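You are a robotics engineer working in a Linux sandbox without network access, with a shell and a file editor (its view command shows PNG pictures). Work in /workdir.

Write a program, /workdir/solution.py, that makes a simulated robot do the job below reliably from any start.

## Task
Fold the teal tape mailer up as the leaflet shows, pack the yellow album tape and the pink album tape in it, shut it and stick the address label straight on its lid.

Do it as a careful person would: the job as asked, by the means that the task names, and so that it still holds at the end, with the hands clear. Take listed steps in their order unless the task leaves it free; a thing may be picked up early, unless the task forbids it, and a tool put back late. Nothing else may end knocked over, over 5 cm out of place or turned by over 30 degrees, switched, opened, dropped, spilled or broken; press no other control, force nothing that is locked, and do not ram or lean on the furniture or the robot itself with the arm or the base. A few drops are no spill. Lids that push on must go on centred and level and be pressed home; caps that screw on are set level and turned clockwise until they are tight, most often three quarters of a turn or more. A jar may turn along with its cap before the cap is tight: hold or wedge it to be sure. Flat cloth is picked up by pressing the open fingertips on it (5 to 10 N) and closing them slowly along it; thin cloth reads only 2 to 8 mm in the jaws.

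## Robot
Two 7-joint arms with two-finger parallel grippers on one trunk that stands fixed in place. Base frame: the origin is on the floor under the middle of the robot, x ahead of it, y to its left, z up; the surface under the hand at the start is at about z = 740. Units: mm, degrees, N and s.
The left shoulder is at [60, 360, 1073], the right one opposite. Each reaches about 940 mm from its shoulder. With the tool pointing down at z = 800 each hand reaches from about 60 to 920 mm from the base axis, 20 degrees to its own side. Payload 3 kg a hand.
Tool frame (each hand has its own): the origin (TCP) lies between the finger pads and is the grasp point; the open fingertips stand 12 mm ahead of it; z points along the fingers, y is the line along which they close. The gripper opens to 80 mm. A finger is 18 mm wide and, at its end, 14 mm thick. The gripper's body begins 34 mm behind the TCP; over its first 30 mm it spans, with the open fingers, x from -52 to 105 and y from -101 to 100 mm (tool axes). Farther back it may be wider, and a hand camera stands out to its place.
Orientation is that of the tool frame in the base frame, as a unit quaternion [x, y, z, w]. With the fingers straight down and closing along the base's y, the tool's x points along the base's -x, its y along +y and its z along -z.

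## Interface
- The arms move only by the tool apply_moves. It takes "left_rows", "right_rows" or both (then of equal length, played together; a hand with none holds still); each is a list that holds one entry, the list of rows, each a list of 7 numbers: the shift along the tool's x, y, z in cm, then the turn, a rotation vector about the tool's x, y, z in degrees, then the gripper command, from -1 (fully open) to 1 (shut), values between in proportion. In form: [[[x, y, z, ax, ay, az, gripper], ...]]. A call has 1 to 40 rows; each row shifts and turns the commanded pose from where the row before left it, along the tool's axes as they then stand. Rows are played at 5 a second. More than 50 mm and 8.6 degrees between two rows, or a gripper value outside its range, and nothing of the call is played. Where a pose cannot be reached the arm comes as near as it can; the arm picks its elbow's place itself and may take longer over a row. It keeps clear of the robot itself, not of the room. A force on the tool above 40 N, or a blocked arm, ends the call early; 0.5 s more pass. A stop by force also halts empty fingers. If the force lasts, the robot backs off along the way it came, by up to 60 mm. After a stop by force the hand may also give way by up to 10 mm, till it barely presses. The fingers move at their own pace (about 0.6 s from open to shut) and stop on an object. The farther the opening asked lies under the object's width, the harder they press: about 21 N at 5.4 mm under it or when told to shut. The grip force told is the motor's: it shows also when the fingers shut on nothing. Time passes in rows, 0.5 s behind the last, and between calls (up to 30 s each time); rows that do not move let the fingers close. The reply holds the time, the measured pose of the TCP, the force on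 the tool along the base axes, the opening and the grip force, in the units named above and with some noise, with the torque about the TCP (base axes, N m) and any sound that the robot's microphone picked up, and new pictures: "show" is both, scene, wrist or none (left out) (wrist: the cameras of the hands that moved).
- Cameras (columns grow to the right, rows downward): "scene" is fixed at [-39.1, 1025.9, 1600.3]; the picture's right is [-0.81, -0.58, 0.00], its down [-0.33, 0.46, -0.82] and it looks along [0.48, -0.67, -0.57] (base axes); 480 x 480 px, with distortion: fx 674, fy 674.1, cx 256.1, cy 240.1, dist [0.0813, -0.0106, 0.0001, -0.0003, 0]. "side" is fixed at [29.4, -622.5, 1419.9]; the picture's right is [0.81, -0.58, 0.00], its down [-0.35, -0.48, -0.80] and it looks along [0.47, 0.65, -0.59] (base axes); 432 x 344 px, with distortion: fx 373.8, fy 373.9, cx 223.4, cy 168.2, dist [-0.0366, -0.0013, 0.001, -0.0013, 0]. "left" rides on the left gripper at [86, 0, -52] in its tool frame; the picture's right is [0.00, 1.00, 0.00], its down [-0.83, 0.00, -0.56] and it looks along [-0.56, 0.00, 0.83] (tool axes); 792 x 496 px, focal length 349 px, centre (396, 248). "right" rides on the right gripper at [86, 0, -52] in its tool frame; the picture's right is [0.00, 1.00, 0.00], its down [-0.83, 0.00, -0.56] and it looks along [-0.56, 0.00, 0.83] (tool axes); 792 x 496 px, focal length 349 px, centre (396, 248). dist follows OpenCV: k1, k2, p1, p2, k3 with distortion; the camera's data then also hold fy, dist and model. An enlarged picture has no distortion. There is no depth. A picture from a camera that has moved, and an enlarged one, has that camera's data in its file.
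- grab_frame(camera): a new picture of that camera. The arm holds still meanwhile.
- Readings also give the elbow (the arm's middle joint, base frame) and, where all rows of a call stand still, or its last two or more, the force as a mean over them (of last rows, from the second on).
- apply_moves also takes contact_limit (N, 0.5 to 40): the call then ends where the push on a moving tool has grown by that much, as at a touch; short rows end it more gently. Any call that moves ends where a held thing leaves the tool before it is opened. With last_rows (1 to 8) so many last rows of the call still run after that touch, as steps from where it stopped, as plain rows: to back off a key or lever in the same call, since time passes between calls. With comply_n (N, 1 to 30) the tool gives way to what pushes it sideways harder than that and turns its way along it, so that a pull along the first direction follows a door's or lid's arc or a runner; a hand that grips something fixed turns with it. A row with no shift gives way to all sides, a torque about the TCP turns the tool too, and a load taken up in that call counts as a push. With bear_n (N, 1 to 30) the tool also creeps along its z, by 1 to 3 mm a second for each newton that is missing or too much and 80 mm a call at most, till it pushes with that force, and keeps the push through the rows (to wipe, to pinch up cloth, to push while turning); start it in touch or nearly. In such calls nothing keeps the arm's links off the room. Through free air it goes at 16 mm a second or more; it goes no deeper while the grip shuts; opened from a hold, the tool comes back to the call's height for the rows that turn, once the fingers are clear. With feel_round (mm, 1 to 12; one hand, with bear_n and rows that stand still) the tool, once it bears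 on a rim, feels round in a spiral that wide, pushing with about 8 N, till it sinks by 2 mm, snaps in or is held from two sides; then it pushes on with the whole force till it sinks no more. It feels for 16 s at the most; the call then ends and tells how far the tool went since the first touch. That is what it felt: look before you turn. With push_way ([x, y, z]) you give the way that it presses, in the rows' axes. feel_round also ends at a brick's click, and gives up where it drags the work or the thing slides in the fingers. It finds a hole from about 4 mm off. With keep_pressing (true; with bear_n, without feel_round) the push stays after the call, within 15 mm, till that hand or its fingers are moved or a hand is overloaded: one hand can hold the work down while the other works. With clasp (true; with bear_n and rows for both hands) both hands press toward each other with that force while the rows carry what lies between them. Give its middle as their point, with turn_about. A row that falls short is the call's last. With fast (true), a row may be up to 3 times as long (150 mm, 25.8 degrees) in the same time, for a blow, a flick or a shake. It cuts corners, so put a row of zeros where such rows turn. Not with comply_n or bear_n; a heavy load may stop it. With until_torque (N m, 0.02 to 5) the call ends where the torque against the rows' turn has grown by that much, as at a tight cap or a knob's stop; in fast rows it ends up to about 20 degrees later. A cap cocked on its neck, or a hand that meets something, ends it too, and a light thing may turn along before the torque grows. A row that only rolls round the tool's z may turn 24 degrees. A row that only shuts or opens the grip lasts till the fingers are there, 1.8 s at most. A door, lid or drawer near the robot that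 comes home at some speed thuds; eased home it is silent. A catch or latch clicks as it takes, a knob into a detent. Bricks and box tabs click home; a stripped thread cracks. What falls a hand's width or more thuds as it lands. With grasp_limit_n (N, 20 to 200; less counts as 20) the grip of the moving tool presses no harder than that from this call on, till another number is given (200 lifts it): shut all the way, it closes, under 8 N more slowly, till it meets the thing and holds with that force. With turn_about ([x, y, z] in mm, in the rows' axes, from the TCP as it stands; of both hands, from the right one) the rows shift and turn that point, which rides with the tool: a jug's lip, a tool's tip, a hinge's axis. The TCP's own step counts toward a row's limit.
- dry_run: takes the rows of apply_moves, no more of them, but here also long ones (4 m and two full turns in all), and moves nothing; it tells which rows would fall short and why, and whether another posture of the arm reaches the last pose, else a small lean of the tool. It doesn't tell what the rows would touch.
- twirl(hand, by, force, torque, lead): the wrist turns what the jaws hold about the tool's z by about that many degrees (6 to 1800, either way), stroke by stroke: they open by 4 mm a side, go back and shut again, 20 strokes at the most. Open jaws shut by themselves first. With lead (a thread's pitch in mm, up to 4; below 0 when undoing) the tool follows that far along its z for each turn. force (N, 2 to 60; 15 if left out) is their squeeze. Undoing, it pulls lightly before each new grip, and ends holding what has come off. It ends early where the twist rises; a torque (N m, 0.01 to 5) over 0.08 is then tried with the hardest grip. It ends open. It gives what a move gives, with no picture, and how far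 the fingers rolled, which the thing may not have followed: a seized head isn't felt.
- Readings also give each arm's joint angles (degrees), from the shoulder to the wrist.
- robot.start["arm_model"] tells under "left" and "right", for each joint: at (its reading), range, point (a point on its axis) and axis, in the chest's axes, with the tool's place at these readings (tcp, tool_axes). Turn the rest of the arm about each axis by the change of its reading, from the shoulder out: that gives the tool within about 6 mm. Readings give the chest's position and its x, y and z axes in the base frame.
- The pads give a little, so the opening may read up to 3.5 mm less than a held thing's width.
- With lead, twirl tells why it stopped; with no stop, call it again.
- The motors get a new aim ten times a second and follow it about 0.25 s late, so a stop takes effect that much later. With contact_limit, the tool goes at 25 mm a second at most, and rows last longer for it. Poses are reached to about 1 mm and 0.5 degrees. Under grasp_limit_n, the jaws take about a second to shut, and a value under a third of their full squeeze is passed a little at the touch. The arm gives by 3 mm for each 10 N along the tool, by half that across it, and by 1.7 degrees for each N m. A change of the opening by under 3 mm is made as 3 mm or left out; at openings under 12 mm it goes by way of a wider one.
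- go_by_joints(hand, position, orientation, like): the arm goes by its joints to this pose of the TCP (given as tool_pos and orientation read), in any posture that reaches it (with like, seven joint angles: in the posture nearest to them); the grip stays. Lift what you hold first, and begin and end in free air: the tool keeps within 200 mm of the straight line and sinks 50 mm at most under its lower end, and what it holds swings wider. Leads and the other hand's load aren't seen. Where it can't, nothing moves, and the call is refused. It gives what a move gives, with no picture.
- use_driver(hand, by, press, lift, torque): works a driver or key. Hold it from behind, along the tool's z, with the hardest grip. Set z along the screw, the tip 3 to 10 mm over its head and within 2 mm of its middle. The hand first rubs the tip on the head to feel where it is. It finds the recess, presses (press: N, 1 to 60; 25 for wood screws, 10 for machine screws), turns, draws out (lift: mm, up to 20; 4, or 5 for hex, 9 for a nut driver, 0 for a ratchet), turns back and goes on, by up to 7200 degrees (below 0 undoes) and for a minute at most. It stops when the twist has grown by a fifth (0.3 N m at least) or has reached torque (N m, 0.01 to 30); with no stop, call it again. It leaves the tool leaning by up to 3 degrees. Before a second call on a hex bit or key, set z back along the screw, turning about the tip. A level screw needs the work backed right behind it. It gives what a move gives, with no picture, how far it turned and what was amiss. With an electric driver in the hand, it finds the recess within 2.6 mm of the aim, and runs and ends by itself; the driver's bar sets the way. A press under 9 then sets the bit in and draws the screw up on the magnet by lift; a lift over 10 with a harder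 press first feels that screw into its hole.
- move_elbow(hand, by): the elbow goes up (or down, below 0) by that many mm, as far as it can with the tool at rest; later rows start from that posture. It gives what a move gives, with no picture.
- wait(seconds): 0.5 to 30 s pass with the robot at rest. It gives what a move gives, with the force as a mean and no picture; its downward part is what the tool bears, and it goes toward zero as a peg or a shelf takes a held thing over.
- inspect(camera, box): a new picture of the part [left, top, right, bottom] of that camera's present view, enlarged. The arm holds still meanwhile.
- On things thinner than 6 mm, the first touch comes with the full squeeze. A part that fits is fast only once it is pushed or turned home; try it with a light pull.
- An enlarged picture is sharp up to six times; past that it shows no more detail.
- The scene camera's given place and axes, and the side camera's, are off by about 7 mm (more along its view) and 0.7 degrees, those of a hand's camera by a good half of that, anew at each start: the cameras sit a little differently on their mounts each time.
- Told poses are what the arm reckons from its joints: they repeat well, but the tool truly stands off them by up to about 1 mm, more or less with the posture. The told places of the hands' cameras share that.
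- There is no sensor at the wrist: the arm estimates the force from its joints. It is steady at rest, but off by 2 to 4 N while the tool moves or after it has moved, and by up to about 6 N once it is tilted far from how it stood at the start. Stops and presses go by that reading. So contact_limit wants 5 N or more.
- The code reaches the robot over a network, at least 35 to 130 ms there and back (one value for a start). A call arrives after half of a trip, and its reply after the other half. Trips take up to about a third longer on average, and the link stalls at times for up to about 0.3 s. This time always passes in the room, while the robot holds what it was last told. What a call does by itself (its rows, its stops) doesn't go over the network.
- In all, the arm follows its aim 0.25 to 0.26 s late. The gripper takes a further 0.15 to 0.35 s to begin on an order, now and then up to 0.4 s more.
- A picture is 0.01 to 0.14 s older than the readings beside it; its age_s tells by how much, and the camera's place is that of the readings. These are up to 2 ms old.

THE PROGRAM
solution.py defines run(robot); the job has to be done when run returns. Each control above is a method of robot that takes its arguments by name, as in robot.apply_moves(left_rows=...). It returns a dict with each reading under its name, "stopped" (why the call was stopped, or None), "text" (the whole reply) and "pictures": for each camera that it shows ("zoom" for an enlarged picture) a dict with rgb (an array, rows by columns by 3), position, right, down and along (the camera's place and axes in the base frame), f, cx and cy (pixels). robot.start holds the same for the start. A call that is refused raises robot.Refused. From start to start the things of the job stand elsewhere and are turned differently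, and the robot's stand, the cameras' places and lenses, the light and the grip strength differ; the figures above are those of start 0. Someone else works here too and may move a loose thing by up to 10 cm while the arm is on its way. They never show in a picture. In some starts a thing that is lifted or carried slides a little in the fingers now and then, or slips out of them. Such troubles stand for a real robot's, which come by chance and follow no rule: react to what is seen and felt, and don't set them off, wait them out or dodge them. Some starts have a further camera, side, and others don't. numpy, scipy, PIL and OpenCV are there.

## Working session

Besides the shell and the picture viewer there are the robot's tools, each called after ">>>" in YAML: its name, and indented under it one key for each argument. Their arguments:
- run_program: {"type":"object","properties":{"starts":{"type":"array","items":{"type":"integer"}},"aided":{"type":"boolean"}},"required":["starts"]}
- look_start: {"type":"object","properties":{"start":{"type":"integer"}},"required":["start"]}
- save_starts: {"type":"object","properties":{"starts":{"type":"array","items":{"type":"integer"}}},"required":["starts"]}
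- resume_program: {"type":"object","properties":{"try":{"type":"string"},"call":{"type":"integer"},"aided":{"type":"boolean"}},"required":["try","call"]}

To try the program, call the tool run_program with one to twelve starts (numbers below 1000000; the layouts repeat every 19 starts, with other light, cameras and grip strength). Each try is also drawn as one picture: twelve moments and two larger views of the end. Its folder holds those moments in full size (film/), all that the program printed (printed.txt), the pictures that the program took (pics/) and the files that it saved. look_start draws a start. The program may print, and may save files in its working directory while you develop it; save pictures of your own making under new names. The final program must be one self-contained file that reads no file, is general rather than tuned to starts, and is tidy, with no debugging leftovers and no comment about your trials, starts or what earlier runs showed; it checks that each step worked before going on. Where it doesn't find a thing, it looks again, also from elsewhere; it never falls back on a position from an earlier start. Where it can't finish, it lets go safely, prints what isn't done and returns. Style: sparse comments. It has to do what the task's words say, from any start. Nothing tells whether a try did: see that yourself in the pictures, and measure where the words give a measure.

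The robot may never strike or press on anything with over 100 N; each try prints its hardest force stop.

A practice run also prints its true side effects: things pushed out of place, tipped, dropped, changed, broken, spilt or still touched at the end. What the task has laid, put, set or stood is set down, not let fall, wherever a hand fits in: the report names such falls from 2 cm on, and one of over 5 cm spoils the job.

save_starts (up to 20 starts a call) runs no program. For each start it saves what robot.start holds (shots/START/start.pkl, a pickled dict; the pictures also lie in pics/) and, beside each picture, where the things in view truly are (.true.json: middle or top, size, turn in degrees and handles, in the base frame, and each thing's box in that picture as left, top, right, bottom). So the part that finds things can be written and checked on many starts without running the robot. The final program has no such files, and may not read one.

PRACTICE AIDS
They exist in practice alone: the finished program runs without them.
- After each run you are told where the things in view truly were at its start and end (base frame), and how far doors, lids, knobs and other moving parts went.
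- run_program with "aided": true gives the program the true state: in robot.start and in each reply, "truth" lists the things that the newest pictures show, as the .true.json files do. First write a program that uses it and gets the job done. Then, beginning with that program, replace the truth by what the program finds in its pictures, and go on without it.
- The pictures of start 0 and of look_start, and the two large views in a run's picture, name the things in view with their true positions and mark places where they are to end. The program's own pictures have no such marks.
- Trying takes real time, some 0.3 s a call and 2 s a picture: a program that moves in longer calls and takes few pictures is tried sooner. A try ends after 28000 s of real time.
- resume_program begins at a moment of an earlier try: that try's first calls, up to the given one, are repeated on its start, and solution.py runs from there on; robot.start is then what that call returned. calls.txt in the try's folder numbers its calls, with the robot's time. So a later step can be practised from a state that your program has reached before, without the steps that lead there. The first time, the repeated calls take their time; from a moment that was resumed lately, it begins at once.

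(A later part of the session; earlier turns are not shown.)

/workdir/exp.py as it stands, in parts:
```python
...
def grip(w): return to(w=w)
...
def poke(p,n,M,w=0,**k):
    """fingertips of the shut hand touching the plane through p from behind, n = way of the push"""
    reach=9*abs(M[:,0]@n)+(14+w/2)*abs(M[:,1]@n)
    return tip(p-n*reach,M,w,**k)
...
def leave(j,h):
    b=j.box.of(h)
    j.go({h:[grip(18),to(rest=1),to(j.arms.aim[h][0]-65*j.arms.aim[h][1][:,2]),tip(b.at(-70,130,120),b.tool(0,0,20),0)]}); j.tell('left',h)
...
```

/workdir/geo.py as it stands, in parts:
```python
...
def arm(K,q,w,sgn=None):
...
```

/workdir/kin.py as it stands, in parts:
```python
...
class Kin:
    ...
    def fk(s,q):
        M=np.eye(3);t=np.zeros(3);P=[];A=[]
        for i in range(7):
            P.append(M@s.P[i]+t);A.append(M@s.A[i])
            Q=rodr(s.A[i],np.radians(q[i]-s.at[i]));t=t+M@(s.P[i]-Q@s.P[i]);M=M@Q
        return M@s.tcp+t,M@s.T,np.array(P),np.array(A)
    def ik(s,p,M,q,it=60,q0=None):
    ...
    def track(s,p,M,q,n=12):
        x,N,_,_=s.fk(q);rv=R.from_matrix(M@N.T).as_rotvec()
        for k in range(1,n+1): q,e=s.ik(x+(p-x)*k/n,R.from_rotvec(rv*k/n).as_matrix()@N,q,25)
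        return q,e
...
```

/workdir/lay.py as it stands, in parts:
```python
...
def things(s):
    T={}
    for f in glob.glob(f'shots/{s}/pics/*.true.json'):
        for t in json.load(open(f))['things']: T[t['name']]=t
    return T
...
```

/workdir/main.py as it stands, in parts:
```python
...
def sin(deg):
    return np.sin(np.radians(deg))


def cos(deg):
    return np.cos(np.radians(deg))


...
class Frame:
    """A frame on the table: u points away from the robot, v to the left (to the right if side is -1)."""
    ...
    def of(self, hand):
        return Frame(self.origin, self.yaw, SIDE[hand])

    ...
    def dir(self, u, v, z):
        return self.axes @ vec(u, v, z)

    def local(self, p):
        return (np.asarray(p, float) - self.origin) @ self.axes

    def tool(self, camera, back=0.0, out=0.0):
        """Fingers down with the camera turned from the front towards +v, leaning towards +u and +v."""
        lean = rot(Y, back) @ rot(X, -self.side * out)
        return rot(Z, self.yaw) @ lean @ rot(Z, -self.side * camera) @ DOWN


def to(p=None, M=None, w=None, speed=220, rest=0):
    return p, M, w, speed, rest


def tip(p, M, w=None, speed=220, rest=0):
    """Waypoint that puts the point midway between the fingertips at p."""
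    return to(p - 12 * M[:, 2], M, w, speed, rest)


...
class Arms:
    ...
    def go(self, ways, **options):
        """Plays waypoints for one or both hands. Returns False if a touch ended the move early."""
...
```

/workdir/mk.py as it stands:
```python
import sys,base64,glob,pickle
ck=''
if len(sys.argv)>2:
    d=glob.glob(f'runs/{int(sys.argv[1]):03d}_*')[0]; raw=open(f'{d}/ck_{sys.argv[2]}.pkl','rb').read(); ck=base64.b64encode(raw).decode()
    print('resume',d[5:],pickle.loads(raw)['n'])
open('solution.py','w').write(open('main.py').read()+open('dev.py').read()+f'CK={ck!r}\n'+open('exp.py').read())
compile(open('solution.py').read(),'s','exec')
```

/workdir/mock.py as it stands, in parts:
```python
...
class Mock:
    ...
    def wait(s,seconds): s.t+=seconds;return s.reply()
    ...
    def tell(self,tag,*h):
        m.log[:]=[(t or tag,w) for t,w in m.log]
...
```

View /workdir/runs/053_start0/film.png

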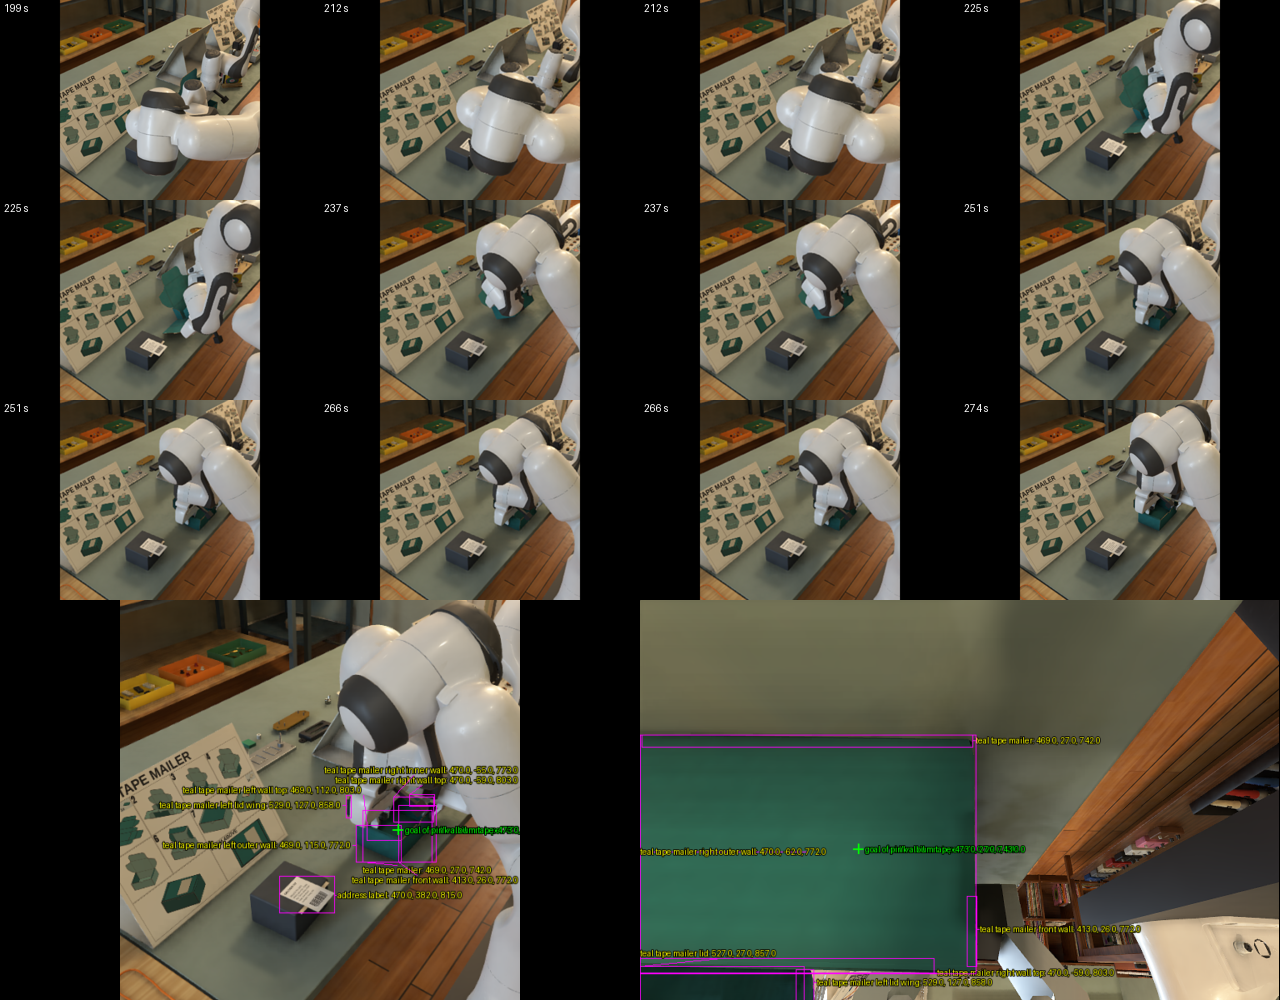

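```bash
cd /workdir; cat card.py fast.py; cat t7.py; cat util.py; ls v | head -50
```

```text
import numpy as np,cv2
from scipy.spatial.transform import Rotation as R
from scipy.spatial import ConvexHull
def _T(p,ax,deg):
    M=R.from_rotvec(np.array(ax,float)*np.radians(deg)).as_matrix();T=np.eye(4);T[:3,:3]=M;p=np.array([*p,1.4]);T[:3,3]=p-M@p;return T
def panels(f,**a):
    g=lambda k:a.get(k,0);o={}
    def put(n,T,P):
        Q=np.array([(u,v,z,1) for u,v in P for z in(0,2.8)],float)@T.T;o[n]=np.array([f.at(*q[:3]) for q in Q])
    rect=lambda a,b,c,d:[(a,c),(a,d),(b,d),(b,c)]
    F=_T((56.5,0),(0,1,0),g('t'));put('floor',F,rect(-56.5,56.5,-88,88))
    FW=F@_T((-56.5,0),(0,1,0),g('fw'));put('fw',FW,rect(-117.5,-58,-85.5,85.5))
    BW=F@_T((56.5,0),(0,-1,0),g('bw'));put('bw',BW,rect(58,117,-85.5,85.5))
    LD=BW@_T((117,0),(0,-1,0),g('lid'));put('lid',LD,rect(118,227,-77.5,77.5))
    put('tuck',LD@_T((227,0),(0,-1,0),g('tuck')),[(228,-73),(275,-73),(282.5,-60),(282.5,60),(275,73),(228,73)])
    for s,c in((1,'l'),(-1,'r')):
        m=lambda P:[(u,s*v) for u,v in P];H=lambda v,k:_T((0,s*v),(s,0,0),g(c+k))
        E=[(60,85),(60,137),(100,137),(115.5,113),(115.5,85)]
        put(c+'fe',FW@H(84,'fe'),m([(-u,v) for u,v in E]));put(c+'be',BW@H(84,'be'),m(E))
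        put(c+'w',LD@H(76,'w'),m([(120,78),(140,115),(165,129),(203,129),(221,78)]))
        O=F@H(88,'o');put(c+'o',O,m(rect(-58,58,89,149)));T=O@H(149.5,'t');put(c+'t',T,m(rect(-54,54,150,155.5)))
        put(c+'i',T@H(156,'i'),m([(-54,157),(54,157),(51,215.5),(39,218),(-39,218),(-51,215.5)]))
    return o
def draw(parts,centre,az,el,sc=1.0,size=400):
    d=np.array([np.cos(np.radians(el))*np.cos(np.radians(az)),np.cos(np.radians(el))*np.sin(np.radians(az)),-np.sin(np.radians(el))])
    r=np.cross(d,[0,0,1]);r/=np.linalg.norm(r);w=np.cross(d,r);im=np.full((size,size,3),255,np.uint8);zb=np.full((size,size),1e9);yy,xx=np.mgrid[:size,:size]
    for P,col in parts:
        Q=(P-centre)@np.array([r,w,d]).T*sc+[size/2,size/2,0];H=ConvexHull(Q,qhull_options='QJ')
        for t,e in zip(H.simplices,H.equations):
            if e[2]>-1e-3: continue
            m=np.zeros((size,size),np.uint8);cv2.fillConvexPoly(m,np.round(Q[t,:2]).astype(np.int32),1);k=m>0
            z=np.clip(-(e[0]*xx[k]+e[1]*yy[k]+e[3])/e[2],Q[t,2].min(),Q[t,2].max());n=z<zb[k];i=(yy[k][n],xx[k][n]);zb[i]=z[n]
            im[i]=np.array(col)*(0.45+0.55*abs(e[:3]@[.35,.55,.76]))
    return im
import numpy as np
from card import panels
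def cloud(P,step=3):
    """points on a convex panel given as (2n,3) prism"""
    V=(P[0::2]+P[1::2])/2;o=[];c=V.mean(0)
    for a,b in zip(V,np.roll(V,-1,0)):
        n=int(np.linalg.norm(b-a)/step)+2;E=a+(b-a)*np.linspace(0,1,n)[:,None];o.append(E)
        for k in(.25,.5,.75): o.append((c+(E-c)*k)[::3])
    return np.concatenate(o+[c[None]])
def sbox(Q,c,h):
    d=np.abs(Q-c)-h;return np.linalg.norm(np.maximum(d,0),axis=-1)+np.minimum(d.max(-1),0)
def sdf(pts,t,M,w):
    """distances (fingers, rest) from card mid-plane points; t = fingertip centre"""
    Q=(pts-t)@M;Q[:,2]*=-1;A=Q.copy();A[:,1]=np.abs(A[:,1])-w/2
    th=14+np.clip((A[:,2]-17.3)*12.5/17.7,0,12.5)
    f=sbox(A-np.c_[0*th,th/2,0*th],[0,0,23.5],np.c_[9+0*th,th/2,23.5+0*th])
    r=np.minimum.reduce([sbox(Q,[0,0,77],[21,102,31]),sbox(Q,[0,0,92],[31,30,20]),sbox(Q,[87.5,0,65],[17.5,18,17]),sbox(Q,[55,0,80],[35,10,7]),
        np.maximum(np.hypot(Q[:,0],Q[:,1])-44,np.abs(Q[:,2]-190)-80)])
    return f.min()-1.4,r.min()-1.4
import itertools
CORN=np.array([*itertools.product((-21,21),(-102,102),(46,108)),*itertools.product((70,105),(-18,18),(48,82))],float)*[1,1,-1]
def corners(t,M): return t+CORN@M.T
from fast import *
from main import *
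f=Frame((0,0,0),0)
def C(bw,e=0):
    P=panels(f,bw=bw,fw=70,lbe=e)
    return cloud(P['lbe'],3),np.concatenate([cloud(P[k],4) for k in('lw','lid','bw')])
S={bw:C(bw) for bw in(56,66,76,86)}
res=[]
for c,b,o,w,v,z in itertools.product((30,45,60,75),(-30,-20,-10,0),(10,20,30,40),(0,40,80),(120,126,132),(14,24,34)):
    M=f.tool(c,b,o);y=across(M,vec(1,1,0));off=-(w/2+7)*y
    ok=True;cl=[];us=[]
    for bw,(E,W) in S.items():
        for u in range(130,50,-3):
            t=vec(u,v,z)+off
            if min(sdf(E[E[:,1]>100],t,M,w))<0.5:break
        if u<52 or u<56+z/np.tan(np.radians(bw)): ok=False;break
        us.append(u);cl.append(min(sdf(W,t,M,w)))
        if cl[-1]<0: ok=False;break
    if not ok: continue
    t=vec(us[0]+4,v,z)+off
    cl.append(min(sdf(S[76][1],t,M,w)))
    if min(sdf(S[66][0][S[66][0][:,1]>100],vec(us[1]-d,v+8,z)+off,M,w)[0] for d in(6,12,18))>-1: continue
    K=corners(t,M);far=max(0,*K[K[:,2]<85][:,1],0);low=min(K[:,2].min(),(t-(w/2+14)*y)[2]-5)
    res.append((round(min(cl),1),round(far),round(low),c,b,o,w,v,z,us,np.round(cl)))
res=[r for r in res if r[2]>6]
for lim in(200,220,240):
    print(lim)
    for r in sorted([r for r in res if r[1]<lim],key=lambda r:-r[0])[:7]: print(r)
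import json,numpy as np,cv2
from PIL import Image
def load(f):
    c=json.load(open(f.replace('.png','.json')))
    c={k:(np.array(v,float) if isinstance(v,list) else v) for k,v in c.items()}
    c['rgb']=np.array(Image.open(f).convert('RGB'));return c
def proj(c,P):
    d=np.asarray(P,float)-c['position'];z=d@c['along']
    x=d@c['right']/z;y=d@c['down']/z
    if 'dist' in c:
        k1,k2,p1,p2,k3=c['dist'];r2=x*x+y*y;s=1+k1*r2+k2*r2**2+k3*r2**3
        x,y=x*s+2*p1*x*y+p2*(r2+2*x*x),y*s+p1*(r2+2*y*y)+2*p2*x*y
    return np.stack([c['cx']+c['f']*x,c['cy']+c.get('fy',c['f'])*y],-1)
def ray(c,u,v): return c['along']+c['right']*(u-c['cx'])/c['f']+c['down']*(v-c['cy'])/c['f']
def back(c,u,v,z):
    d=ray(c,u,v);return c['position']+d*(z-c['position'][2])/d[2]
a.png
b.png
lay.png
m.png
```

```bash
cd /workdir; cat geo.py kin.py mock.py lay.py
```

```text
import numpy as np,itertools
from scipy.optimize import nnls
from kin import *
def boxp(x,y,z): return np.array(list(itertools.product(x,y,z)),float)
def cyl(a,b,r,n=12):
    a,b=np.array(a,float),np.array(b,float);d=(b-a)/np.linalg.norm(b-a);e=np.cross(d,[.3,.5,.8]);e/=np.linalg.norm(e);f=np.cross(d,e)
    t=np.arange(n)*2*np.pi/n;c=r*(np.cos(t)[:,None]*e+np.sin(t)[:,None]*f);return np.r_[a+c,b+c]
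def dist(A,B):
    D=(A[:,None]-B[None]).reshape(-1,3);big=1e4
    w,_=nnls(np.r_[D.T,np.full((1,len(D)),big)],np.array([0,0,0,big]));return np.linalg.norm(D.T@w/w.sum())
def hand(w):
    o={}
    for s,n in((1,'f+'),(-1,'f-')):
        o[n]=boxp((-9,9),(s*w/2,s*(w/2+14)),(12,-5.3))
        o[n+'u']=np.r_[boxp((-9,9),(s*w/2,s*(w/2+14)),(-5.3,)),boxp((-10,10),(s*w/2,s*(w/2+26.5)),(-23,-35))]
    o['body']=np.r_[boxp((-19,19),(-101,100),(-35,)),boxp((-22,22),(-103,100),(-60,-95)),boxp((-31,31),(-30,30),(-60,-100))]
    o['cam']=boxp((70,105),(-18,18),(-36,-70))
    o['brk']=boxp((20,90),(-10,10),(-62,-75))
    o['l7']=cyl((0,0,-100),(0,0,-160),44)
    return o
def place(o,p,M): return {k:p+v@M.T for k,v in o.items()}
def arm(K,q,w,sgn=None):
    sgn=sgn or (-1 if K.P[0,1]>0 else 1)
    x,M,P,A=K.fk(q);o=place(hand(w),x,M)
    y=A[5]*sgn;z=P[5]-P[3];a=A[4]*np.sign(A[4]@z)
    t=-M[:,2];c7=x+t*210
    o['l6a']=cyl(c7-t*50,c7+t*82,46);o['l6b']=cyl(P[5]-y*44,P[5]+y*56,48)
    o['l6']=np.r_[o.pop('l6a'),o.pop('l6b')]
    o['l5p']=np.r_[cyl(P[5]+y*55,P[5]+y*125,50),cyl(P[5]-a*140+y*50,P[5]-a*140+y*100,25)]
    o['l5']=cyl(P[5]-a*170,P[5]-a*330,56)
    return o
def closest(a,b,lim=120):
    best=(1e9,)
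    for i,A in a.items():
        for k,B in b.items():
            gap=np.linalg.norm(np.maximum(0,np.maximum(A.min(0)-B.max(0),B.min(0)-A.max(0))))
            if gap<min(best[0],lim): best=min(best,(round(dist(A,B),1),i,k))
    return best
import numpy as np,pickle
from scipy.spatial.transform import Rotation as R
S=pickle.load(open('/workdir/shots/0/start.pkl','rb'))
def rodr(a,t):
    K=np.array([[0,-a[2],a[1]],[a[2],0,-a[0]],[-a[1],a[0],0]]);return np.eye(3)+np.sin(t)*K+(1-np.cos(t))*K@K
class Kin:
    def __init__(s,h,start=S):
        m=start['arm_model'][h];s.at=np.array(m['at']);s.rng=np.array(m['range']);c=np.array([0,0,1073.])
        s.P=np.array(m['point'])+c;s.A=np.array(m['axis']);s.A/=np.linalg.norm(s.A,axis=1)[:,None]
        s.tcp=np.array(m['tcp'])+c;s.T=R.from_matrix(np.array(m['tool_axes']).T).as_matrix()
    def fk(s,q):
        M=np.eye(3);t=np.zeros(3);P=[];A=[]
        for i in range(7):
            P.append(M@s.P[i]+t);A.append(M@s.A[i])
            Q=rodr(s.A[i],np.radians(q[i]-s.at[i]));t=t+M@(s.P[i]-Q@s.P[i]);M=M@Q
        return M@s.tcp+t,M@s.T,np.array(P),np.array(A)
    def ik(s,p,M,q,it=60,q0=None):
        q=np.array(q,float)
        for _ in range(it):
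            x,N,P,A=s.fk(q);e=np.r_[(p-x)/300,R.from_matrix(M@N.T).as_rotvec()]
            if np.linalg.norm(e)<1e-4:break
            J=np.r_[np.cross(A,x-P).T/300,A.T]
            m=np.minimum(q-s.rng[:,0],s.rng[:,1]-q);w=np.clip(m/25,0.02,1)
            Jw=J*w;d=w*(Jw.T@np.linalg.solve(Jw@Jw.T+1e-4*np.eye(6),e))
            d*=min(1,0.3/np.abs(d).max());q=np.clip(q+np.degrees(d),s.rng[:,0],s.rng[:,1])
        return q,np.linalg.norm(e)
    def track(s,p,M,q,n=12):
        x,N,_,_=s.fk(q);rv=R.from_matrix(M@N.T).as_rotvec()
        for k in range(1,n+1): q,e=s.ik(x+(p-x)*k/n,R.from_rotvec(rv*k/n).as_matrix()@N,q,25)
        return q,e
def lower(K,q,by):
    p,M,P,A=K.fk(q);z0=P[3][2];q=np.array(q,float)
    for _ in range(400):
        x,N,P,A=K.fk(q)
        if (P[3][2]-z0)*np.sign(by)>=abs(by): break
        J=np.r_[np.cross(A,x-P).T/300,A.T];n=np.linalg.svd(J)[2][-1]
        g=np.cross(A[:3],P[3]-P[:3])@n[:3] if False else sum(n[i]*np.cross(A[i],P[3]-P[i]) for i in range(3))
        s=np.sign(g[2]*by) if abs(g[2])>40 or by>0 else np.sign(g[1]*K.P[0,1])
        r,e=K.ik(p,M,q+s*n*1.5,20)
        if e>1e-3: break
        q=r
    return q
import pickle,sys,numpy as np
from geo import *
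from lay import things,R2
XE={0:365}
def obstacles(s):
    T=things(s);O={}
    def put(n,P,t):
        P=np.array(P,float);O[n]=np.c_[P[:,:2]@R2(t['yaw']).T+t['centre'][:2],P[:,2]]
    for n,t in T.items():
        if 'leaflet' in n:
            sg=np.sign(np.sin(np.radians(-t['yaw'])))
            put(n[:6],[(a,sg*b,z) for a in(-210,210) for b,z in((-96,740),(96,740),(70,1005),(96,1005))],t)
        elif n in('label feeder','tape holder') or 'album' in n or 'tube' in n:
            a,c=t['size'][:2]
            if t['tilt']==90: c=t['size'][2]
            put(n[:8],boxp((-a/2,a/2),(-c/2,c/2),t['foot_top_z']),t)
    if 'label fe' not in O:
        t=T['address label']; put('label fe',boxp((-60,60),(-20,98),(740,815)),t)
    O['stand']=boxp((-100,165),(-450,450),(600,762))
    return O,T
class Mock:
    Refused=Exception
    def __init__(s,layout,every=2):
        s.start=pickle.load(open(f'/workdir/shots/{layout}/start.pkl','rb'));s.O,s.T=obstacles(layout);s.start['truth']=list(s.T.values())
        s.K={h:Kin(h,s.start) for h in('left','right')};s.q={h:k.at.copy() for h,k in s.K.items()};s.w={h:80 for h in s.K}
        s.cmd={h:(np.array(s.start[h+'_tool_pos']),R.from_quat(s.start[h+'_orientation']).as_matrix()) for h in s.K}
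        s.t=0;s.log=[];s.every=every;s.tag='';s.extra={}
    def reply(s):
        r=dict(stopped=None,text='',clock=s.t,truth=s.start['truth'],pictures={})
        for h in s.K:
            p,M=s.cmd[h];r.update({h+'_tool_pos':p,h+'_orientation':R.from_matrix(M).as_quat(),h+'_width':max(s.w[h],2.8),h+'_force':[0,0,0],h+'_joint angles':s.q[h]})
        return r
    def apply_moves(s,**k):
        rows={h:k[h+'_rows'][0] for h in s.K if h+'_rows' in k};n=len(next(iter(rows.values())));worst={}
        def note(key,v,what):
            if v<worst.get(key,(1e9,))[0]: worst[key]=(v,what)
        A={h:arm(s.K[h],s.q[h],s.w[h]) for h in s.K}
        for i in range(n):
            for h,rr in rows.items():
                p,M=s.cmd[h];r=np.array(rr[i]);s.cmd[h]=(p+M@r[:3]*10,M@R.from_rotvec(r[3:6],degrees=True).as_matrix());s.w[h]=40*(1-r[6])
                s.q[h],e=s.K[h].ik(*s.cmd[h],s.q[h],25)
                if e>2e-3: note('reach '+h,-e*300,'')
                m=np.minimum(s.q[h]-s.K[h].rng[:,0],s.K[h].rng[:,1]-s.q[h]);note('joint '+h,m.min()*3,f'j{m.argmin()+1}')
            if i%s.every==0 or i==n-1:
                for h in rows:
                    A[h]=arm(s.K[h],s.q[h],s.w[h]);c=closest(A[h],{**s.O,**s.extra},30)
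                    if len(c)>1: note('obst '+h,c[0],c[1]+'-'+c[2])
                    z=min((v[:,2].min()-740,n_) for n_,v in A[h].items() if n_[0]!='f');note('table '+h,z[0],z[1])
                c=closest(A['left'],A['right'],40)
                if len(c)>1: note('arms',c[0],c[1]+'-'+c[2])
        s.t+=n/5+.6;s.log.append((s.tag,worst));return s.reply()
    def move_elbow(s,hand,by): s.q[hand]=lower(s.K[hand],s.q[hand],by);s.t+=2;return s.reply()
    def wait(s,seconds): s.t+=seconds;return s.reply()
    def __getattr__(s,k): return lambda **kw:s.reply()
def go(layout,src,lim=15,show=True):
    g={};exec(src,g);m=Mock(layout)
    def tell(self,tag,*h):
        m.log[:]=[(t or tag,w) for t,w in m.log]
    g['Job'].tell=tell;g['Job'].mark=lambda *a:None;g['Job'].zoom=lambda *a,**k:None;g['print']=lambda *a,**k:None;g['MOCK']=m
    g['run'](m);out={}
    for t,w in m.log:
        for k,(v,what) in w.items():
            if v<lim and v<out.get((t,k),(1e9,))[0]: out[t,k]=(v,what)
    return f'{layout} t{m.t:.0f}: '+'; '.join(f'{t} {k} {what} {v:.0f}' for (t,k),(v,what) in out.items())
if __name__=='__main__':
    from multiprocessing import Pool
    src=open('main.py').read()+open('dev.py').read()+"CK=''\n"+open(sys.argv[1]).read()
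    L=[int(a) for a in sys.argv[2:]] or range(19)
    with Pool(2) as p:
        for r in p.starmap(go,[(l,src) for l in L]): print(r)
import json,glob,numpy as np,cv2
def things(s):
    T={}
    for f in glob.glob(f'shots/{s}/pics/*.true.json'):
        for t in json.load(open(f))['things']: T[t['name']]=t
    return T
half=[(-117.5,0),(-117.5,85.5),(-115.5,113),(-100,137),(-60,137),(-58,88),(-58,150),(-51,216),(51,216),(58,150),(58,88),(60,137),(100,137),(115.5,113),(117,80),(140,115),(165,129),(203,129),(221,78),(227,73),(275,73),(282.5,60),(282.5,0)]
OUT=np.array(half+[(u,-v) for u,v in half[::-1]])
def R2(a): a=np.radians(a); return np.array([[np.cos(a),-np.sin(a)],[np.sin(a),np.cos(a)]])
if __name__=='__main__':
    names=set()
    W,H=400,300;sc=0.3
    M=np.full((H*5,W*4,3),255,np.uint8)
    for s in range(19):
        T=things(s); names|=set(T)
        im=np.full((H,W,3),255,np.uint8)
        px=lambda P:np.array([[W/2-y*sc,H-(x-100)*sc] for x,y in P],np.int32)
        b=T['teal tape mailer']
        cv2.fillPoly(im,[px(OUT@R2(b['yaw']+90).T+b['centre'][:2])],(130,130,0))
        for n,t in T.items():
            if 'size' in t and 'centre' in t and 'teal' not in n:
                a,c=t['size'][:2]
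                if t['tilt']==90: c=t['size'][2]
                P=np.array([[-a,-c],[a,-c],[a,c],[-a,c]])/2@R2(t['yaw']).T+t['centre'][:2]
                cv2.polylines(im,[px(P)],True,(0,0,200) if 'label' in n else (0,0,0))
        k=[n for n in T if 'leaflet' in n and 'mailer' not in n]
        if k:
            xe=T[k[0]]['centre'][0]-411; cv2.polylines(im,[px([(xe,-660),(xe,660)])],False,(200,0,0))
        cv2.polylines(im,[px([(100,0),(130,0)])],False,(200,0,0))
        cv2.putText(im,f"{s} box {b['centre'][:2]} {b['yaw']+90}",(3,14),0,0.45,(0,0,0)); cv2.rectangle(im,(0,0),(W-1,H-1),(150,150,150))
        M[s//4*H:s//4*H+H,s%4*W:s%4*W+W]=im
    cv2.imwrite('v/lay.png',M); print(names)
```

```bash
cd /workdir; ls pics | head; grep -l inspect runs/*/calls.txt | head -30; ls runs/002_*/pics runs/003_*/pics 2>/dev/null | head -40; cat mont.py
```

```text
runs/002_start0/calls.txt
runs/003_start0/calls.txt
runs/004_start0/calls.txt
runs/027_start0/calls.txt
runs/028_start0/calls.txt
runs/029_start0/calls.txt
runs/030_start0/calls.txt
runs/031_start0/calls.txt
runs/032_start0/calls.txt
runs/033_start0/calls.txt
runs/034_start0/calls.txt
runs/035_start0/calls.txt
runs/036_start0/calls.txt
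runs/037_start0/calls.txt
runs/038_start0/calls.txt
runs/039_start0/calls.txt
runs/040_start0/calls.txt
runs/041_start0/calls.txt
runs/042_start0/calls.txt
runs/043_start0/calls.txt
runs/044_start0/calls.txt
runs/045_start0/calls.txt
runs/046_start0/calls.txt
runs/047_start0/calls.txt
runs/048_start0/calls.txt
runs/049_start0/calls.txt
runs/050_start0/calls.txt
runs/051_start0/calls.txt
runs/052_start0/calls.txt
runs/053_start0/calls.txt
runs/002_start0/pics:
000_left.json
000_left.png
000_right.json
000_right.png
000_scene.json
000_scene.png
000_side.json
000_side.png
001_zoom.json
001_zoom.png
002_zoom.json
002_zoom.png
003_zoom.json
003_zoom.png
004_zoom.json
004_zoom.png
005_zoom.json
005_zoom.png
006_zoom.json
006_zoom.png
008_left.json
008_left.png
009_zoom.json
009_zoom.png

runs/003_start0/pics:
000_left.json
000_left.png
000_right.json
000_right.png
000_scene.json
000_scene.png
000_side.json
000_side.png
002_left.json
002_left.png
003_zoom.json
003_zoom.png
004_zoom.json
import sys
from PIL import Image, ImageDraw
def mont(files,out,cols,w):
    ims=[Image.open(f).convert('RGB') for f in files]
    ims=[i.resize((w,int(i.height*w/i.width)),Image.LANCZOS) for i in ims]
    h=max(i.height for i in ims)
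    rows=(len(ims)+cols-1)//cols
    M=Image.new('RGB',(cols*w,rows*h))
    d=ImageDraw.Draw(M)
    for k,i in enumerate(ims):
        M.paste(i,((k%cols)*w,(k//cols)*h))
        d.text(((k%cols)*w+3,(k//cols)*h+3),files[k][-34:],fill=(255,255,0))
    M.save(out)
if __name__=='__main__':
    mont(sys.argv[4:],sys.argv[1],int(sys.argv[2]),int(sys.argv[3]))
```

```bash
cd /workdir; ls runs/00[234]_*/pics/*zoom.png; python3 mont.py v/m.png 4 300 runs/00[23]_*/pics/*zoom.png
```

```text
runs/002_start0/pics/001_zoom.png
runs/002_start0/pics/002_zoom.png
runs/002_start0/pics/003_zoom.png
runs/002_start0/pics/004_zoom.png
runs/002_start0/pics/005_zoom.png
runs/002_start0/pics/006_zoom.png
runs/002_start0/pics/009_zoom.png
runs/003_start0/pics/003_zoom.png
runs/003_start0/pics/004_zoom.png
runs/003_start0/pics/005_zoom.png
runs/003_start0/pics/006_zoom.png
runs/004_start0/pics/003_zoom.png
runs/004_start0/pics/004_zoom.png
runs/004_start0/pics/005_zoom.png
runs/004_start0/pics/006_zoom.png
runs/004_start0/pics/007_zoom.png
runs/004_start0/pics/012_zoom.png
runs/004_start0/pics/015_zoom.png
runs/004_start0/pics/019_zoom.png
```

View /workdir/v/m.png

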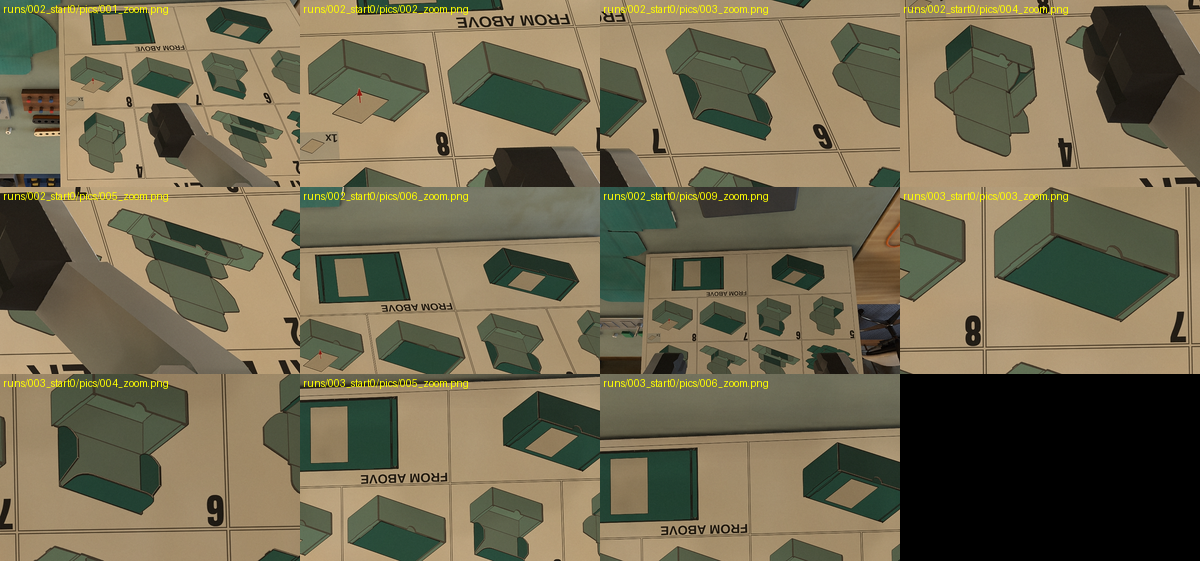

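```bash
cd /workdir; cat > s5.py <<'EOF'
def pack(j,name,floor,ub,g,v=0):
    h='right'; T=j.true(name) or j.things[name]; f=Frame((*T['centre'][:2],740),0,-1); b=j.box.of(h)
    M=f.tool((T['yaw']+180)%180)
    j.go({h:[tip(f.at(0,0,170),M,45),tip(f.at(0,0,95),M),tip(f.at(0,0,78-14),M,speed=80),to(w=0,rest=4)]}); j.tell('grip',h)
    N=b.tool(90,-g)
    def at(d,w=None,low=0,**k): return tip(b.at(ub+(8.5+low)*cos(g)-(56+d)*sin(g),v,floor+(8.5+low)*sin(g)+(56+d)*cos(g)),N,w,**k)
    j.go({h:[tip(f.at(0,0,110),M,speed=80),tip(f.at(0,0,210),M),at(150),at(15,speed=150),at(1,speed=30,rest=1)]}); j.tell('in',h)
    j.snap(h)
    j.go({h:[grip(26),at(1,low=3,speed=20,rest=2)]}); j.tell('open',h)
    j.go({h:[at(25,low=3,speed=25),at(130)]}); j.tell('out',h)
    j.snap(h); t=j.true(name); print(name,t and (j.box.local(t['centre']).round(),t['yaw'],t['tilt']))
EOF
cat > e1.py <<'EOF'
def experiment(j):
    j.things={'yellow album tape':dict(centre=[468,-349,783],yaw=-136),'pink album tape':dict(centre=[516,-400,783],yaw=-136)}
    a,b=j.box.of('left'),j.box.of('right')
    j.go({'left':[tip(a.at(-20,120,160),a.tool(0)),tip(a.at(-20,280,250),a.tool(45))]})
    leave(j,'right')
    j.go({'right':[tip(b.at(-40,180,200),b.tool(45))]})
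    j.mark('tray')
    pack(j,'yellow album tape',2.8,26,35)
    j.mark('one')
    pack(j,'pink album tape',19.8,28,43)
    j.mark('packed')
EOF
cat s1.py s2.py s3.py s4.py s5.py e1.py > exp.py; python3 mk.py 53 second
```

```text
resume 053_start0 155
```

>>> resume_program:
  try: "053_start0"
  call: 155
  aided: true

```text
start 0: the program ran to its end; ended at 311 s after 15 calls; force stops 0; side effects: none; picture: runs/054_start0/film.png
truly, at the start (base frame, mm): teal tape mailer middle [568.0, 45.0, 741.0], turned -91.0 degrees; yellow album tape middle [468.0, -349.0, 783.0], turned -136.0 degrees; teal tape mailer inside top [572.0, 45.0, 743.0], turned -91.0 degrees; pink album tape middle [516.0, -400.0, 783.0], turned -136.0 degrees; address label middle [470.0, 382.0, 815.0], turned -85.0 degrees; teal tape mailer left wall top middle [572.0, 198.0, 741.0], turned to 0.0 degrees (shut 90.0, open 0.0); teal tape mailer left outer wall middle [571.0, 164.0, 741.0], turned to -0.0 degrees (shut 90.0, open 0.0); teal tape mailer left inner wall middle [573.0, 231.0, 741.0], turned to 0.0 degrees (shut 90.0, open 0.0); teal tape mailer left back ear middle [657.0, 153.0, 741.0], turned to 0.0 degrees (shut 90.0, open 0.0); teal tape mailer left front ear middle [485.0, 156.0, 741.0], turned to -0.0 degrees (shut 90.0, open 0.0); tape holder middle [492.0, -375.0, 751.0], turned -136.0 degrees; teal tape mailer left lid wing middle [744.0, 140.0, 741.0], turned to 0.0 degrees (shut 90.0, open 0.0); mailer leaflet middle [766.0, 390.0, 873.0], turned -88.0 degrees; teal tape mailer back wall middle [656.0, 43.0, 741.0], turned to -0.0 degrees (shut 90.0, open 0.0); label feeder middle [508.0, 385.0, 777.0], turned -85.0 degrees; teal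 tape mailer front wall middle [482.0, 47.0, 741.0], turned to 0.0 degrees (shut 90.0, open 0.0)
truly, at the end (base frame, mm): teal tape mailer middle [469.0, 26.0, 741.0], turned -90.0 degrees; yellow album tape middle [467.0, 27.0, 751.0], turned -90.0 degrees; teal tape mailer inside top [473.0, 26.0, 743.0], turned -90.0 degrees; pink album tape middle [487.0, 26.0, 768.0], turned -91.0 degrees; address label middle [470.0, 382.0, 815.0], turned -85.0 degrees; teal tape mailer front wall middle [413.0, 26.0, 772.0], turned to 89.4 degrees (shut 90.0, open 0.0); teal tape mailer tuck flap middle [527.0, 27.0, 939.0], turned to 1.3 degrees (shut 90.0, open 0.0); teal tape mailer lid middle [527.0, 27.0, 857.0], turned to 0.3 degrees (shut 90.0, open 0.0); teal tape mailer left wall top middle [469.0, 111.0, 803.0], turned to 88.7 degrees (shut 90.0, open 0.0); teal tape mailer right wall top middle [470.0, -59.0, 803.0], turned to 89.3 degrees (shut 90.0, open 0.0); teal tape mailer left front ear middle [437.0, 111.0, 771.0], turned to 89.5 degrees (shut 90.0, open 0.0); teal tape mailer left inner wall middle [469.0, 108.0, 773.0], turned to 90.6 degrees (shut 90.0, open 0.0); teal tape mailer right inner wall middle [470.0, -55.0, 773.0], turned to 90.0 degrees (shut 90.0, open 0.0); teal tape mailer left outer wall middle [469.0, 115.0, 772.0], turned to 89.5 degrees (shut 90.0, open 0.0); teal tape mailer left lid wing middle [529.0, 126.0, 858.0], turned to -6.1 degrees (shut 90.0, open 0.0); teal tape mailer right lid wing middle [528.0, -73.0, 858.0], turned to -0.8 degrees (shut 90.0, open 0.0)
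truly, parts that move: teal tape mailer left wall top turns from 90 (shut) to 0 (open) degrees: 0 at the start, 0 to 89.8 on the way, 88.7 at the end; teal tape mailer left outer wall turns from 90 (shut) to 0 (open) degrees: -0 at the start, -0 to 90.4 on the way, 89.5 at the end; teal tape mailer left inner wall turns from 90 (shut) to 0 (open) degrees: 0 at the start, 0 to 112 on the way, 90.6 at the end; teal tape mailer left back ear turns from 90 (shut) to 0 (open) degrees: 0 at the start, 0 to 0 on the way, 0 at the end; teal tape mailer left front ear turns from 90 (shut) to 0 (open) degrees: -0 at the start, -0 to 90.1 on the way, 89.5 at the end; teal tape mailer left lid wing turns from 90 (shut) to 0 (open) degrees: 0 at the start, -6.1 to 0 on the way, -6.1 at the end; teal tape mailer back wall turns from 90 (shut) to 0 (open) degrees: -0 at the start, -0 to 89.3 on the way, 89.3 at the end; teal tape mailer front wall turns from 90 (shut) to 0 (open) degrees: 0 at the start, 0 to 89.4 on the way, 89.4 at the end
left #157 t280 R(-69.7,-129.1,120.5) F(1,0,-2) w0.0 box(-1,-1,1) y0 t0 bw=89 fw=89 lfe=90 llw=-6 lwt=89
[ck tray #158]
grip #159 t286 R(-1.3,-374.9,63.1) F(-1,-1,-0) w16.7 box(-1,-1,1) y0 t0 llw=-6 lwt=89
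in #160 t292 R(0.2,1.1,54.6) F(1,1,-1) w16.7 box(-1,-1,1) y0 t0 bw=89 fw=89 lfe=90 liw=91 low=90 lwt=89
open #162 t293 R(2.5,1.5,56.6) F(0,1,0) w25.8 box(-1,-1,1) y0 t0 bw=89 fw=89 lfe=90 liw=91 llw=-6 low=90 lwt=89
out #163 t296 R(-73.9,1.1,159.7) F(-0,1,0) w25.8 box(-1,-1,1) y0 t0 bw=89 fw=89 lfe=90 liw=91 llw=-6 low=90 lwt=89
yellow album tape (array([13.,  0., 36.]), -90.0, 126)
[ck one #164]
grip #165 t301 R(47.1,-425.4,63.0) F(0,-1,-1) w16.7 box(-1,-1,1) y0 t0 bw=89 fw=89 lfe=90 liw=91 llw=-6 low=90 lwt=89
in #166 t307 R(-4.9,1.1,67.5) F(1,-0,-0) w16.7 box(-1,-1,1) y0 t0 bw=89 fw=89 lfe=90 liw=91 llw=-6 low=90 lwt=89
open #168 t309 R(-2.8,1.6,69.5) F(1,-0,0) w25.8 box(-1,-1,1) y0 t0 bw=89 fw=89 lfe=90 liw=91 llw=-6 low=90 lwt=89
out #169 t311 R(-93.6,0.3,161.3) F(0,2,0) w25.8 box(-1,-1,1) y0 t0 fw=89 lfe=90 liw=91 llw=-6 low=90 lwt=89
pink album tape (array([17., -1., 28.]), -91.0, 180)
[ck packed #170]
```

```bash
cd /workdir
cat > t8.py <<'EOF'
from geo import *
from main import *
np.set_printoptions(precision=0,suppress=True,linewidth=150)
K=Kin('left'); print(K.rng.T)
for x,y in((470,27),(300,-40),(300,80),(520,80)):
    a=Frame((x,y,740),0)
    for like in ([-35,69,72,132,-85,63,40],[0,20,10,130,0,70,0]):
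        like=np.array(like,float)
        for sg in(1,):
            p0,M0,_,_=tip(a.at(0,200,250),a.tool(53))[:4]
            q,e=K.ik(p0,M0,like,200)
            for cam,out,bk in((270,85,0),(90,60,0)):
                r=q.copy();ok=[]
                way=[tip(a.at(0,200,250),a.tool(c)) for c in np.linspace(53,cam,5)]+[tip(a.at(75,160,180),a.tool(cam,bk,out/2)),tip(a.at(75,120,138),a.tool(cam,bk,out)),tip(a.at(63,45,138),a.tool(cam,bk,out))]
                for w in way:
                    r,e=K.track(w[0],w[1],r);ok.append(e<1e-3)
                    if w is way[-2]: r2=r.copy();A=arm(K,r,0);low={k:int(v[:,2].min()-740) for k,v in A.items() if k in('l6','l5p','l5','cam')}
                print((x,y),cam,out,all(ok),r2,r,K.fk(r)[2][3],low)
EOF
python3 t8.py; tail -3 runs/054_*/calls.txt
```

```text
[[-164.  -99. -164.    6. -164.  -33. -209.]
 [ 164.   99.  164.  174.  164.  179.  119.]]
(470, 27) 270 85 False [ -82.   99.   65.  140.  -72.   20. -209.] [ -67.   99.   63.  136.  -81.    5. -209.] [249. 612. 986.] {'cam': 202, 'l6': 92, 'l5p': 157, 'l5': 127}
(470, 27) 90 60 True [-76.  92.  73. 135. -54.  34. -60.] [-65.  92.  72. 133. -61.  26. -50.] [ 264.  612. 1038.] {'cam': 71, 'l6': 145, 'l5p': 218, 'l5': 184}
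(470, 27) 270 85 False [  98.  -99. -115.  140.  -72.   20. -209.] [ 113.  -99. -117.  136.  -81.    5. -209.] [249. 612. 986.] {'cam': 202, 'l6': 92, 'l5p': 157, 'l5': 127}
(470, 27) 90 60 True [   2.   19.    6.  132.   80.   59. -146.] [   8.   20.   10.  131.   87.   53. -145.] [ 239.  321. 1343.] {'cam': 71, 'l6': 184, 'l5p': 294, 'l5': 432}
(300, -40) 270 85 True [ -54.   80.   46.  136. -122.  -32. -177.] [ -42.   81.   46.  142.  -92.  -32. -204.] [ 337.  533. 1067.] {'cam': 211, 'l6': 18, 'l5p': 12, 'l5': 128}
(300, -40) 90 60 True [-79.  90.  61. 156. -90.  22. -30.] [ -63.   92.   63.  148. -110.   18.   -5.] [ 270.  605. 1024.] {'cam': 71, 'l6': 119, 'l5p': 160, 'l5': 158}
(300, -40) 270 85 True [ 127.  -79. -135.  137. -121.  -33. -178.] [ 138.  -80. -135.  142.  -92.  -33. -204.] [ 339.  530. 1071.] {'cam': 211, 'l6': 19, 'l5p': 15, 'l5': 131}
(300, -40) 90 60 True [  53.    2.  -28.  157.  102.   54. -156.] [  59.    6.  -22.  152.  114.   50. -155.] [ 142.  282. 1379.] {'cam': 71, 'l6': 184, 'l5p': 290, 'l5': 455}
(300, 80) 270 85 False [-118.   99.   46.  164.  -79.   36. -209.] [ -63.   80.   47.  136. -138.  -33. -163.] [ 261.  618. 1071.] {'cam': 173, 'l6': 89, 'l5p': 170, 'l5': 104}
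(300, 80) 90 60 True [-109.   91.   63.  163.  -67.   40.  -61.] [-93.  91.  60. 162. -83.  28. -43.] [ 115.  678. 1026.] {'cam': 71, 'l6': 146, 'l5p': 219, 'l5': 173}
(300, 80) 270 85 False [  62.  -99. -134.  164.  -79.   36. -209.] [ 117.  -80. -133.  136. -138.  -33. -163.] [ 261.  618. 1071.] {'cam': 173, 'l6': 89, 'l5p': 170, 'l5': 104}
(300, 80) 90 60 True [  84.  -52.  -96.  168.   22.   19. -121.] [ 101.  -60.  -97.  169.   27.    2. -119.] [ 191.  619. 1223.] {'cam': 71, 'l6': 184, 'l5p': 295, 'l5': 348}
(520, 80) 270 85 False [ -86.   99.   71.  133.  -63.   30. -209.] [ -74.   99.   69.  133.  -71.   18. -209.] [217. 635. 994.] {'cam': 203, 'l6': 119, 'l5p': 188, 'l5': 149}
(520, 80) 90 60 True [-76.  92.  76. 126. -45.  42. -69.] [-68.  92.  75. 127. -50.  33. -61.] [ 252.  622. 1040.] {'cam': 71, 'l6': 156, 'l5p': 235, 'l5': 194}
(520, 80) 270 85 False [  94.  -99. -109.  133.  -63.   30. -209.] [ 106.  -99. -111.  133.  -71.   18. -209.] [217. 635. 994.] {'cam': 203, 'l6': 119, 'l5p': 188, 'l5': 149}
(520, 80) 90 60 True [ -10.   25.   11.  123.   70.   61. -142.] [  -5.   24.   16.  124.   76.   55. -142.] [ 264.  356. 1328.] {'cam': 71, 'l6': 184, 'l5p': 295, 'l5': 420}
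168 308.6 s apply_moves
169 310.7 s apply_moves
170 310.8 s grab_frame
```

```bash
cd /workdir; cat > s6.py <<'EOF'
def crease_tuck(j,h,top=50,hold=4):
    a=j.box.of(h)
    def palm(u,z,g=0,**k):
        M=a.tool(90,-g); return tip(a.at(u,0,z)+46*M[:,2],M,80,**k)
    def over(g,**k): return palm(54-sin(g)-38*cos(g),172+cos(g)-38*sin(g),g,**k)
    j.go({h:[palm(-40,300),palm(60,300),palm(60,233,speed=120)]}); j.tell('above',h)
    for u,z in ((52,226),(42,218),(30,204),(18,180)):
        j.go({h:[palm(u,z,speed=25)]}); j.tell(f'p{z}',h)
    for g in (0,15,30,40,top):
        j.go({h:[over(g,speed=40)]}); j.tell(f'g{g}',h)
    j.arms.wait(hold); j.tell('held',h)
    j.go({h:[over(25,speed=80),palm(20,200,speed=80),palm(20,270)]}); j.tell('off',h)
def steady(j,h):
    a=j.box.of(h); M=a.tool(0,-10)
    j.go({h:[tip(a.at(-70,130,160),M,30),tip(a.at(-40,84.7,85),M),tip(a.at(-32,84.7,40),M,speed=80),to(w=0,rest=3)]}); j.tell('steady',h)
def unsteady(j,h):
    a=j.box.of(h); M=a.tool(0,-10)
    j.go({h:[grip(26),to(rest=1),tip(a.at(-42,84.7,90),M),tip(a.at(-70,150,160),M)]})
def wing(j,h,gap=0,hold=3):
    a=j.box.of(h); M=a.tool(90,0,60); w=50
    def at(e,r,**k):
        n=a.dir(-cos(e),-sin(e),0)
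        p,*_=poke(a.at(56.5-r*sin(e),76+r*cos(e),130)-1.4*n,n,M)
        return to(p+a.dir(w/2+7-7*cos(e),0,0)+a.dir(-7*0,0,0),M,w,**k)
    def front(u,v,**k): return tip(a.at(u+w/2,v,130),M,w,**k)
    j.go({h:[tip(a.at(0,200,220),a.tool(70,0,20),w),front(70,175),front(84,150),front(82,116,speed=100)]}); j.tell('behind',h)
    for u,v in ((70,116),(52,114),(36,102),(26,82),(26,66),(30,52)):
        j.go({h:[front(u,v,speed=60)]}); j.tell(f'w{u},{v}',h)
    j.go({h:[grip(30),grip(14),to(w=gap,rest=3)]}); j.tell('sq',h)
    j.arms.wait(hold)
    j.go({h:[grip(w),to(rest=1),front(30,100,speed=80),front(20,170),tip(a.at(0,200,220),a.tool(70,0,20))]}); j.tell('off',h)
EOF
cat > e1.py <<'EOF'
def experiment(j):
    j.quiet=('right w','right o','right i','right f','right b','left wall','left o','left i','left f','left b','front','back')
    crease_tuck(j,'right'); j.mark('tuck')
    j.go({'right':[tip(j.box.of('right').at(-60,120,240),j.box.of('right').tool(45))]})
    steady(j,'right'); wing(j,'left'); j.mark('w1'); unsteady(j,'right')
    steady(j,'left'); wing(j,'right',gap=12); unsteady(j,'left'); j.tell('end')
    j.snap('scene','side')
    j.mark('wings')
EOF
cat s1.py s2.py s3.py s4.py s5.py s6.py e1.py > exp.py; python3 mk.py 54 packed
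```

```text
resume 054_start0 170
```

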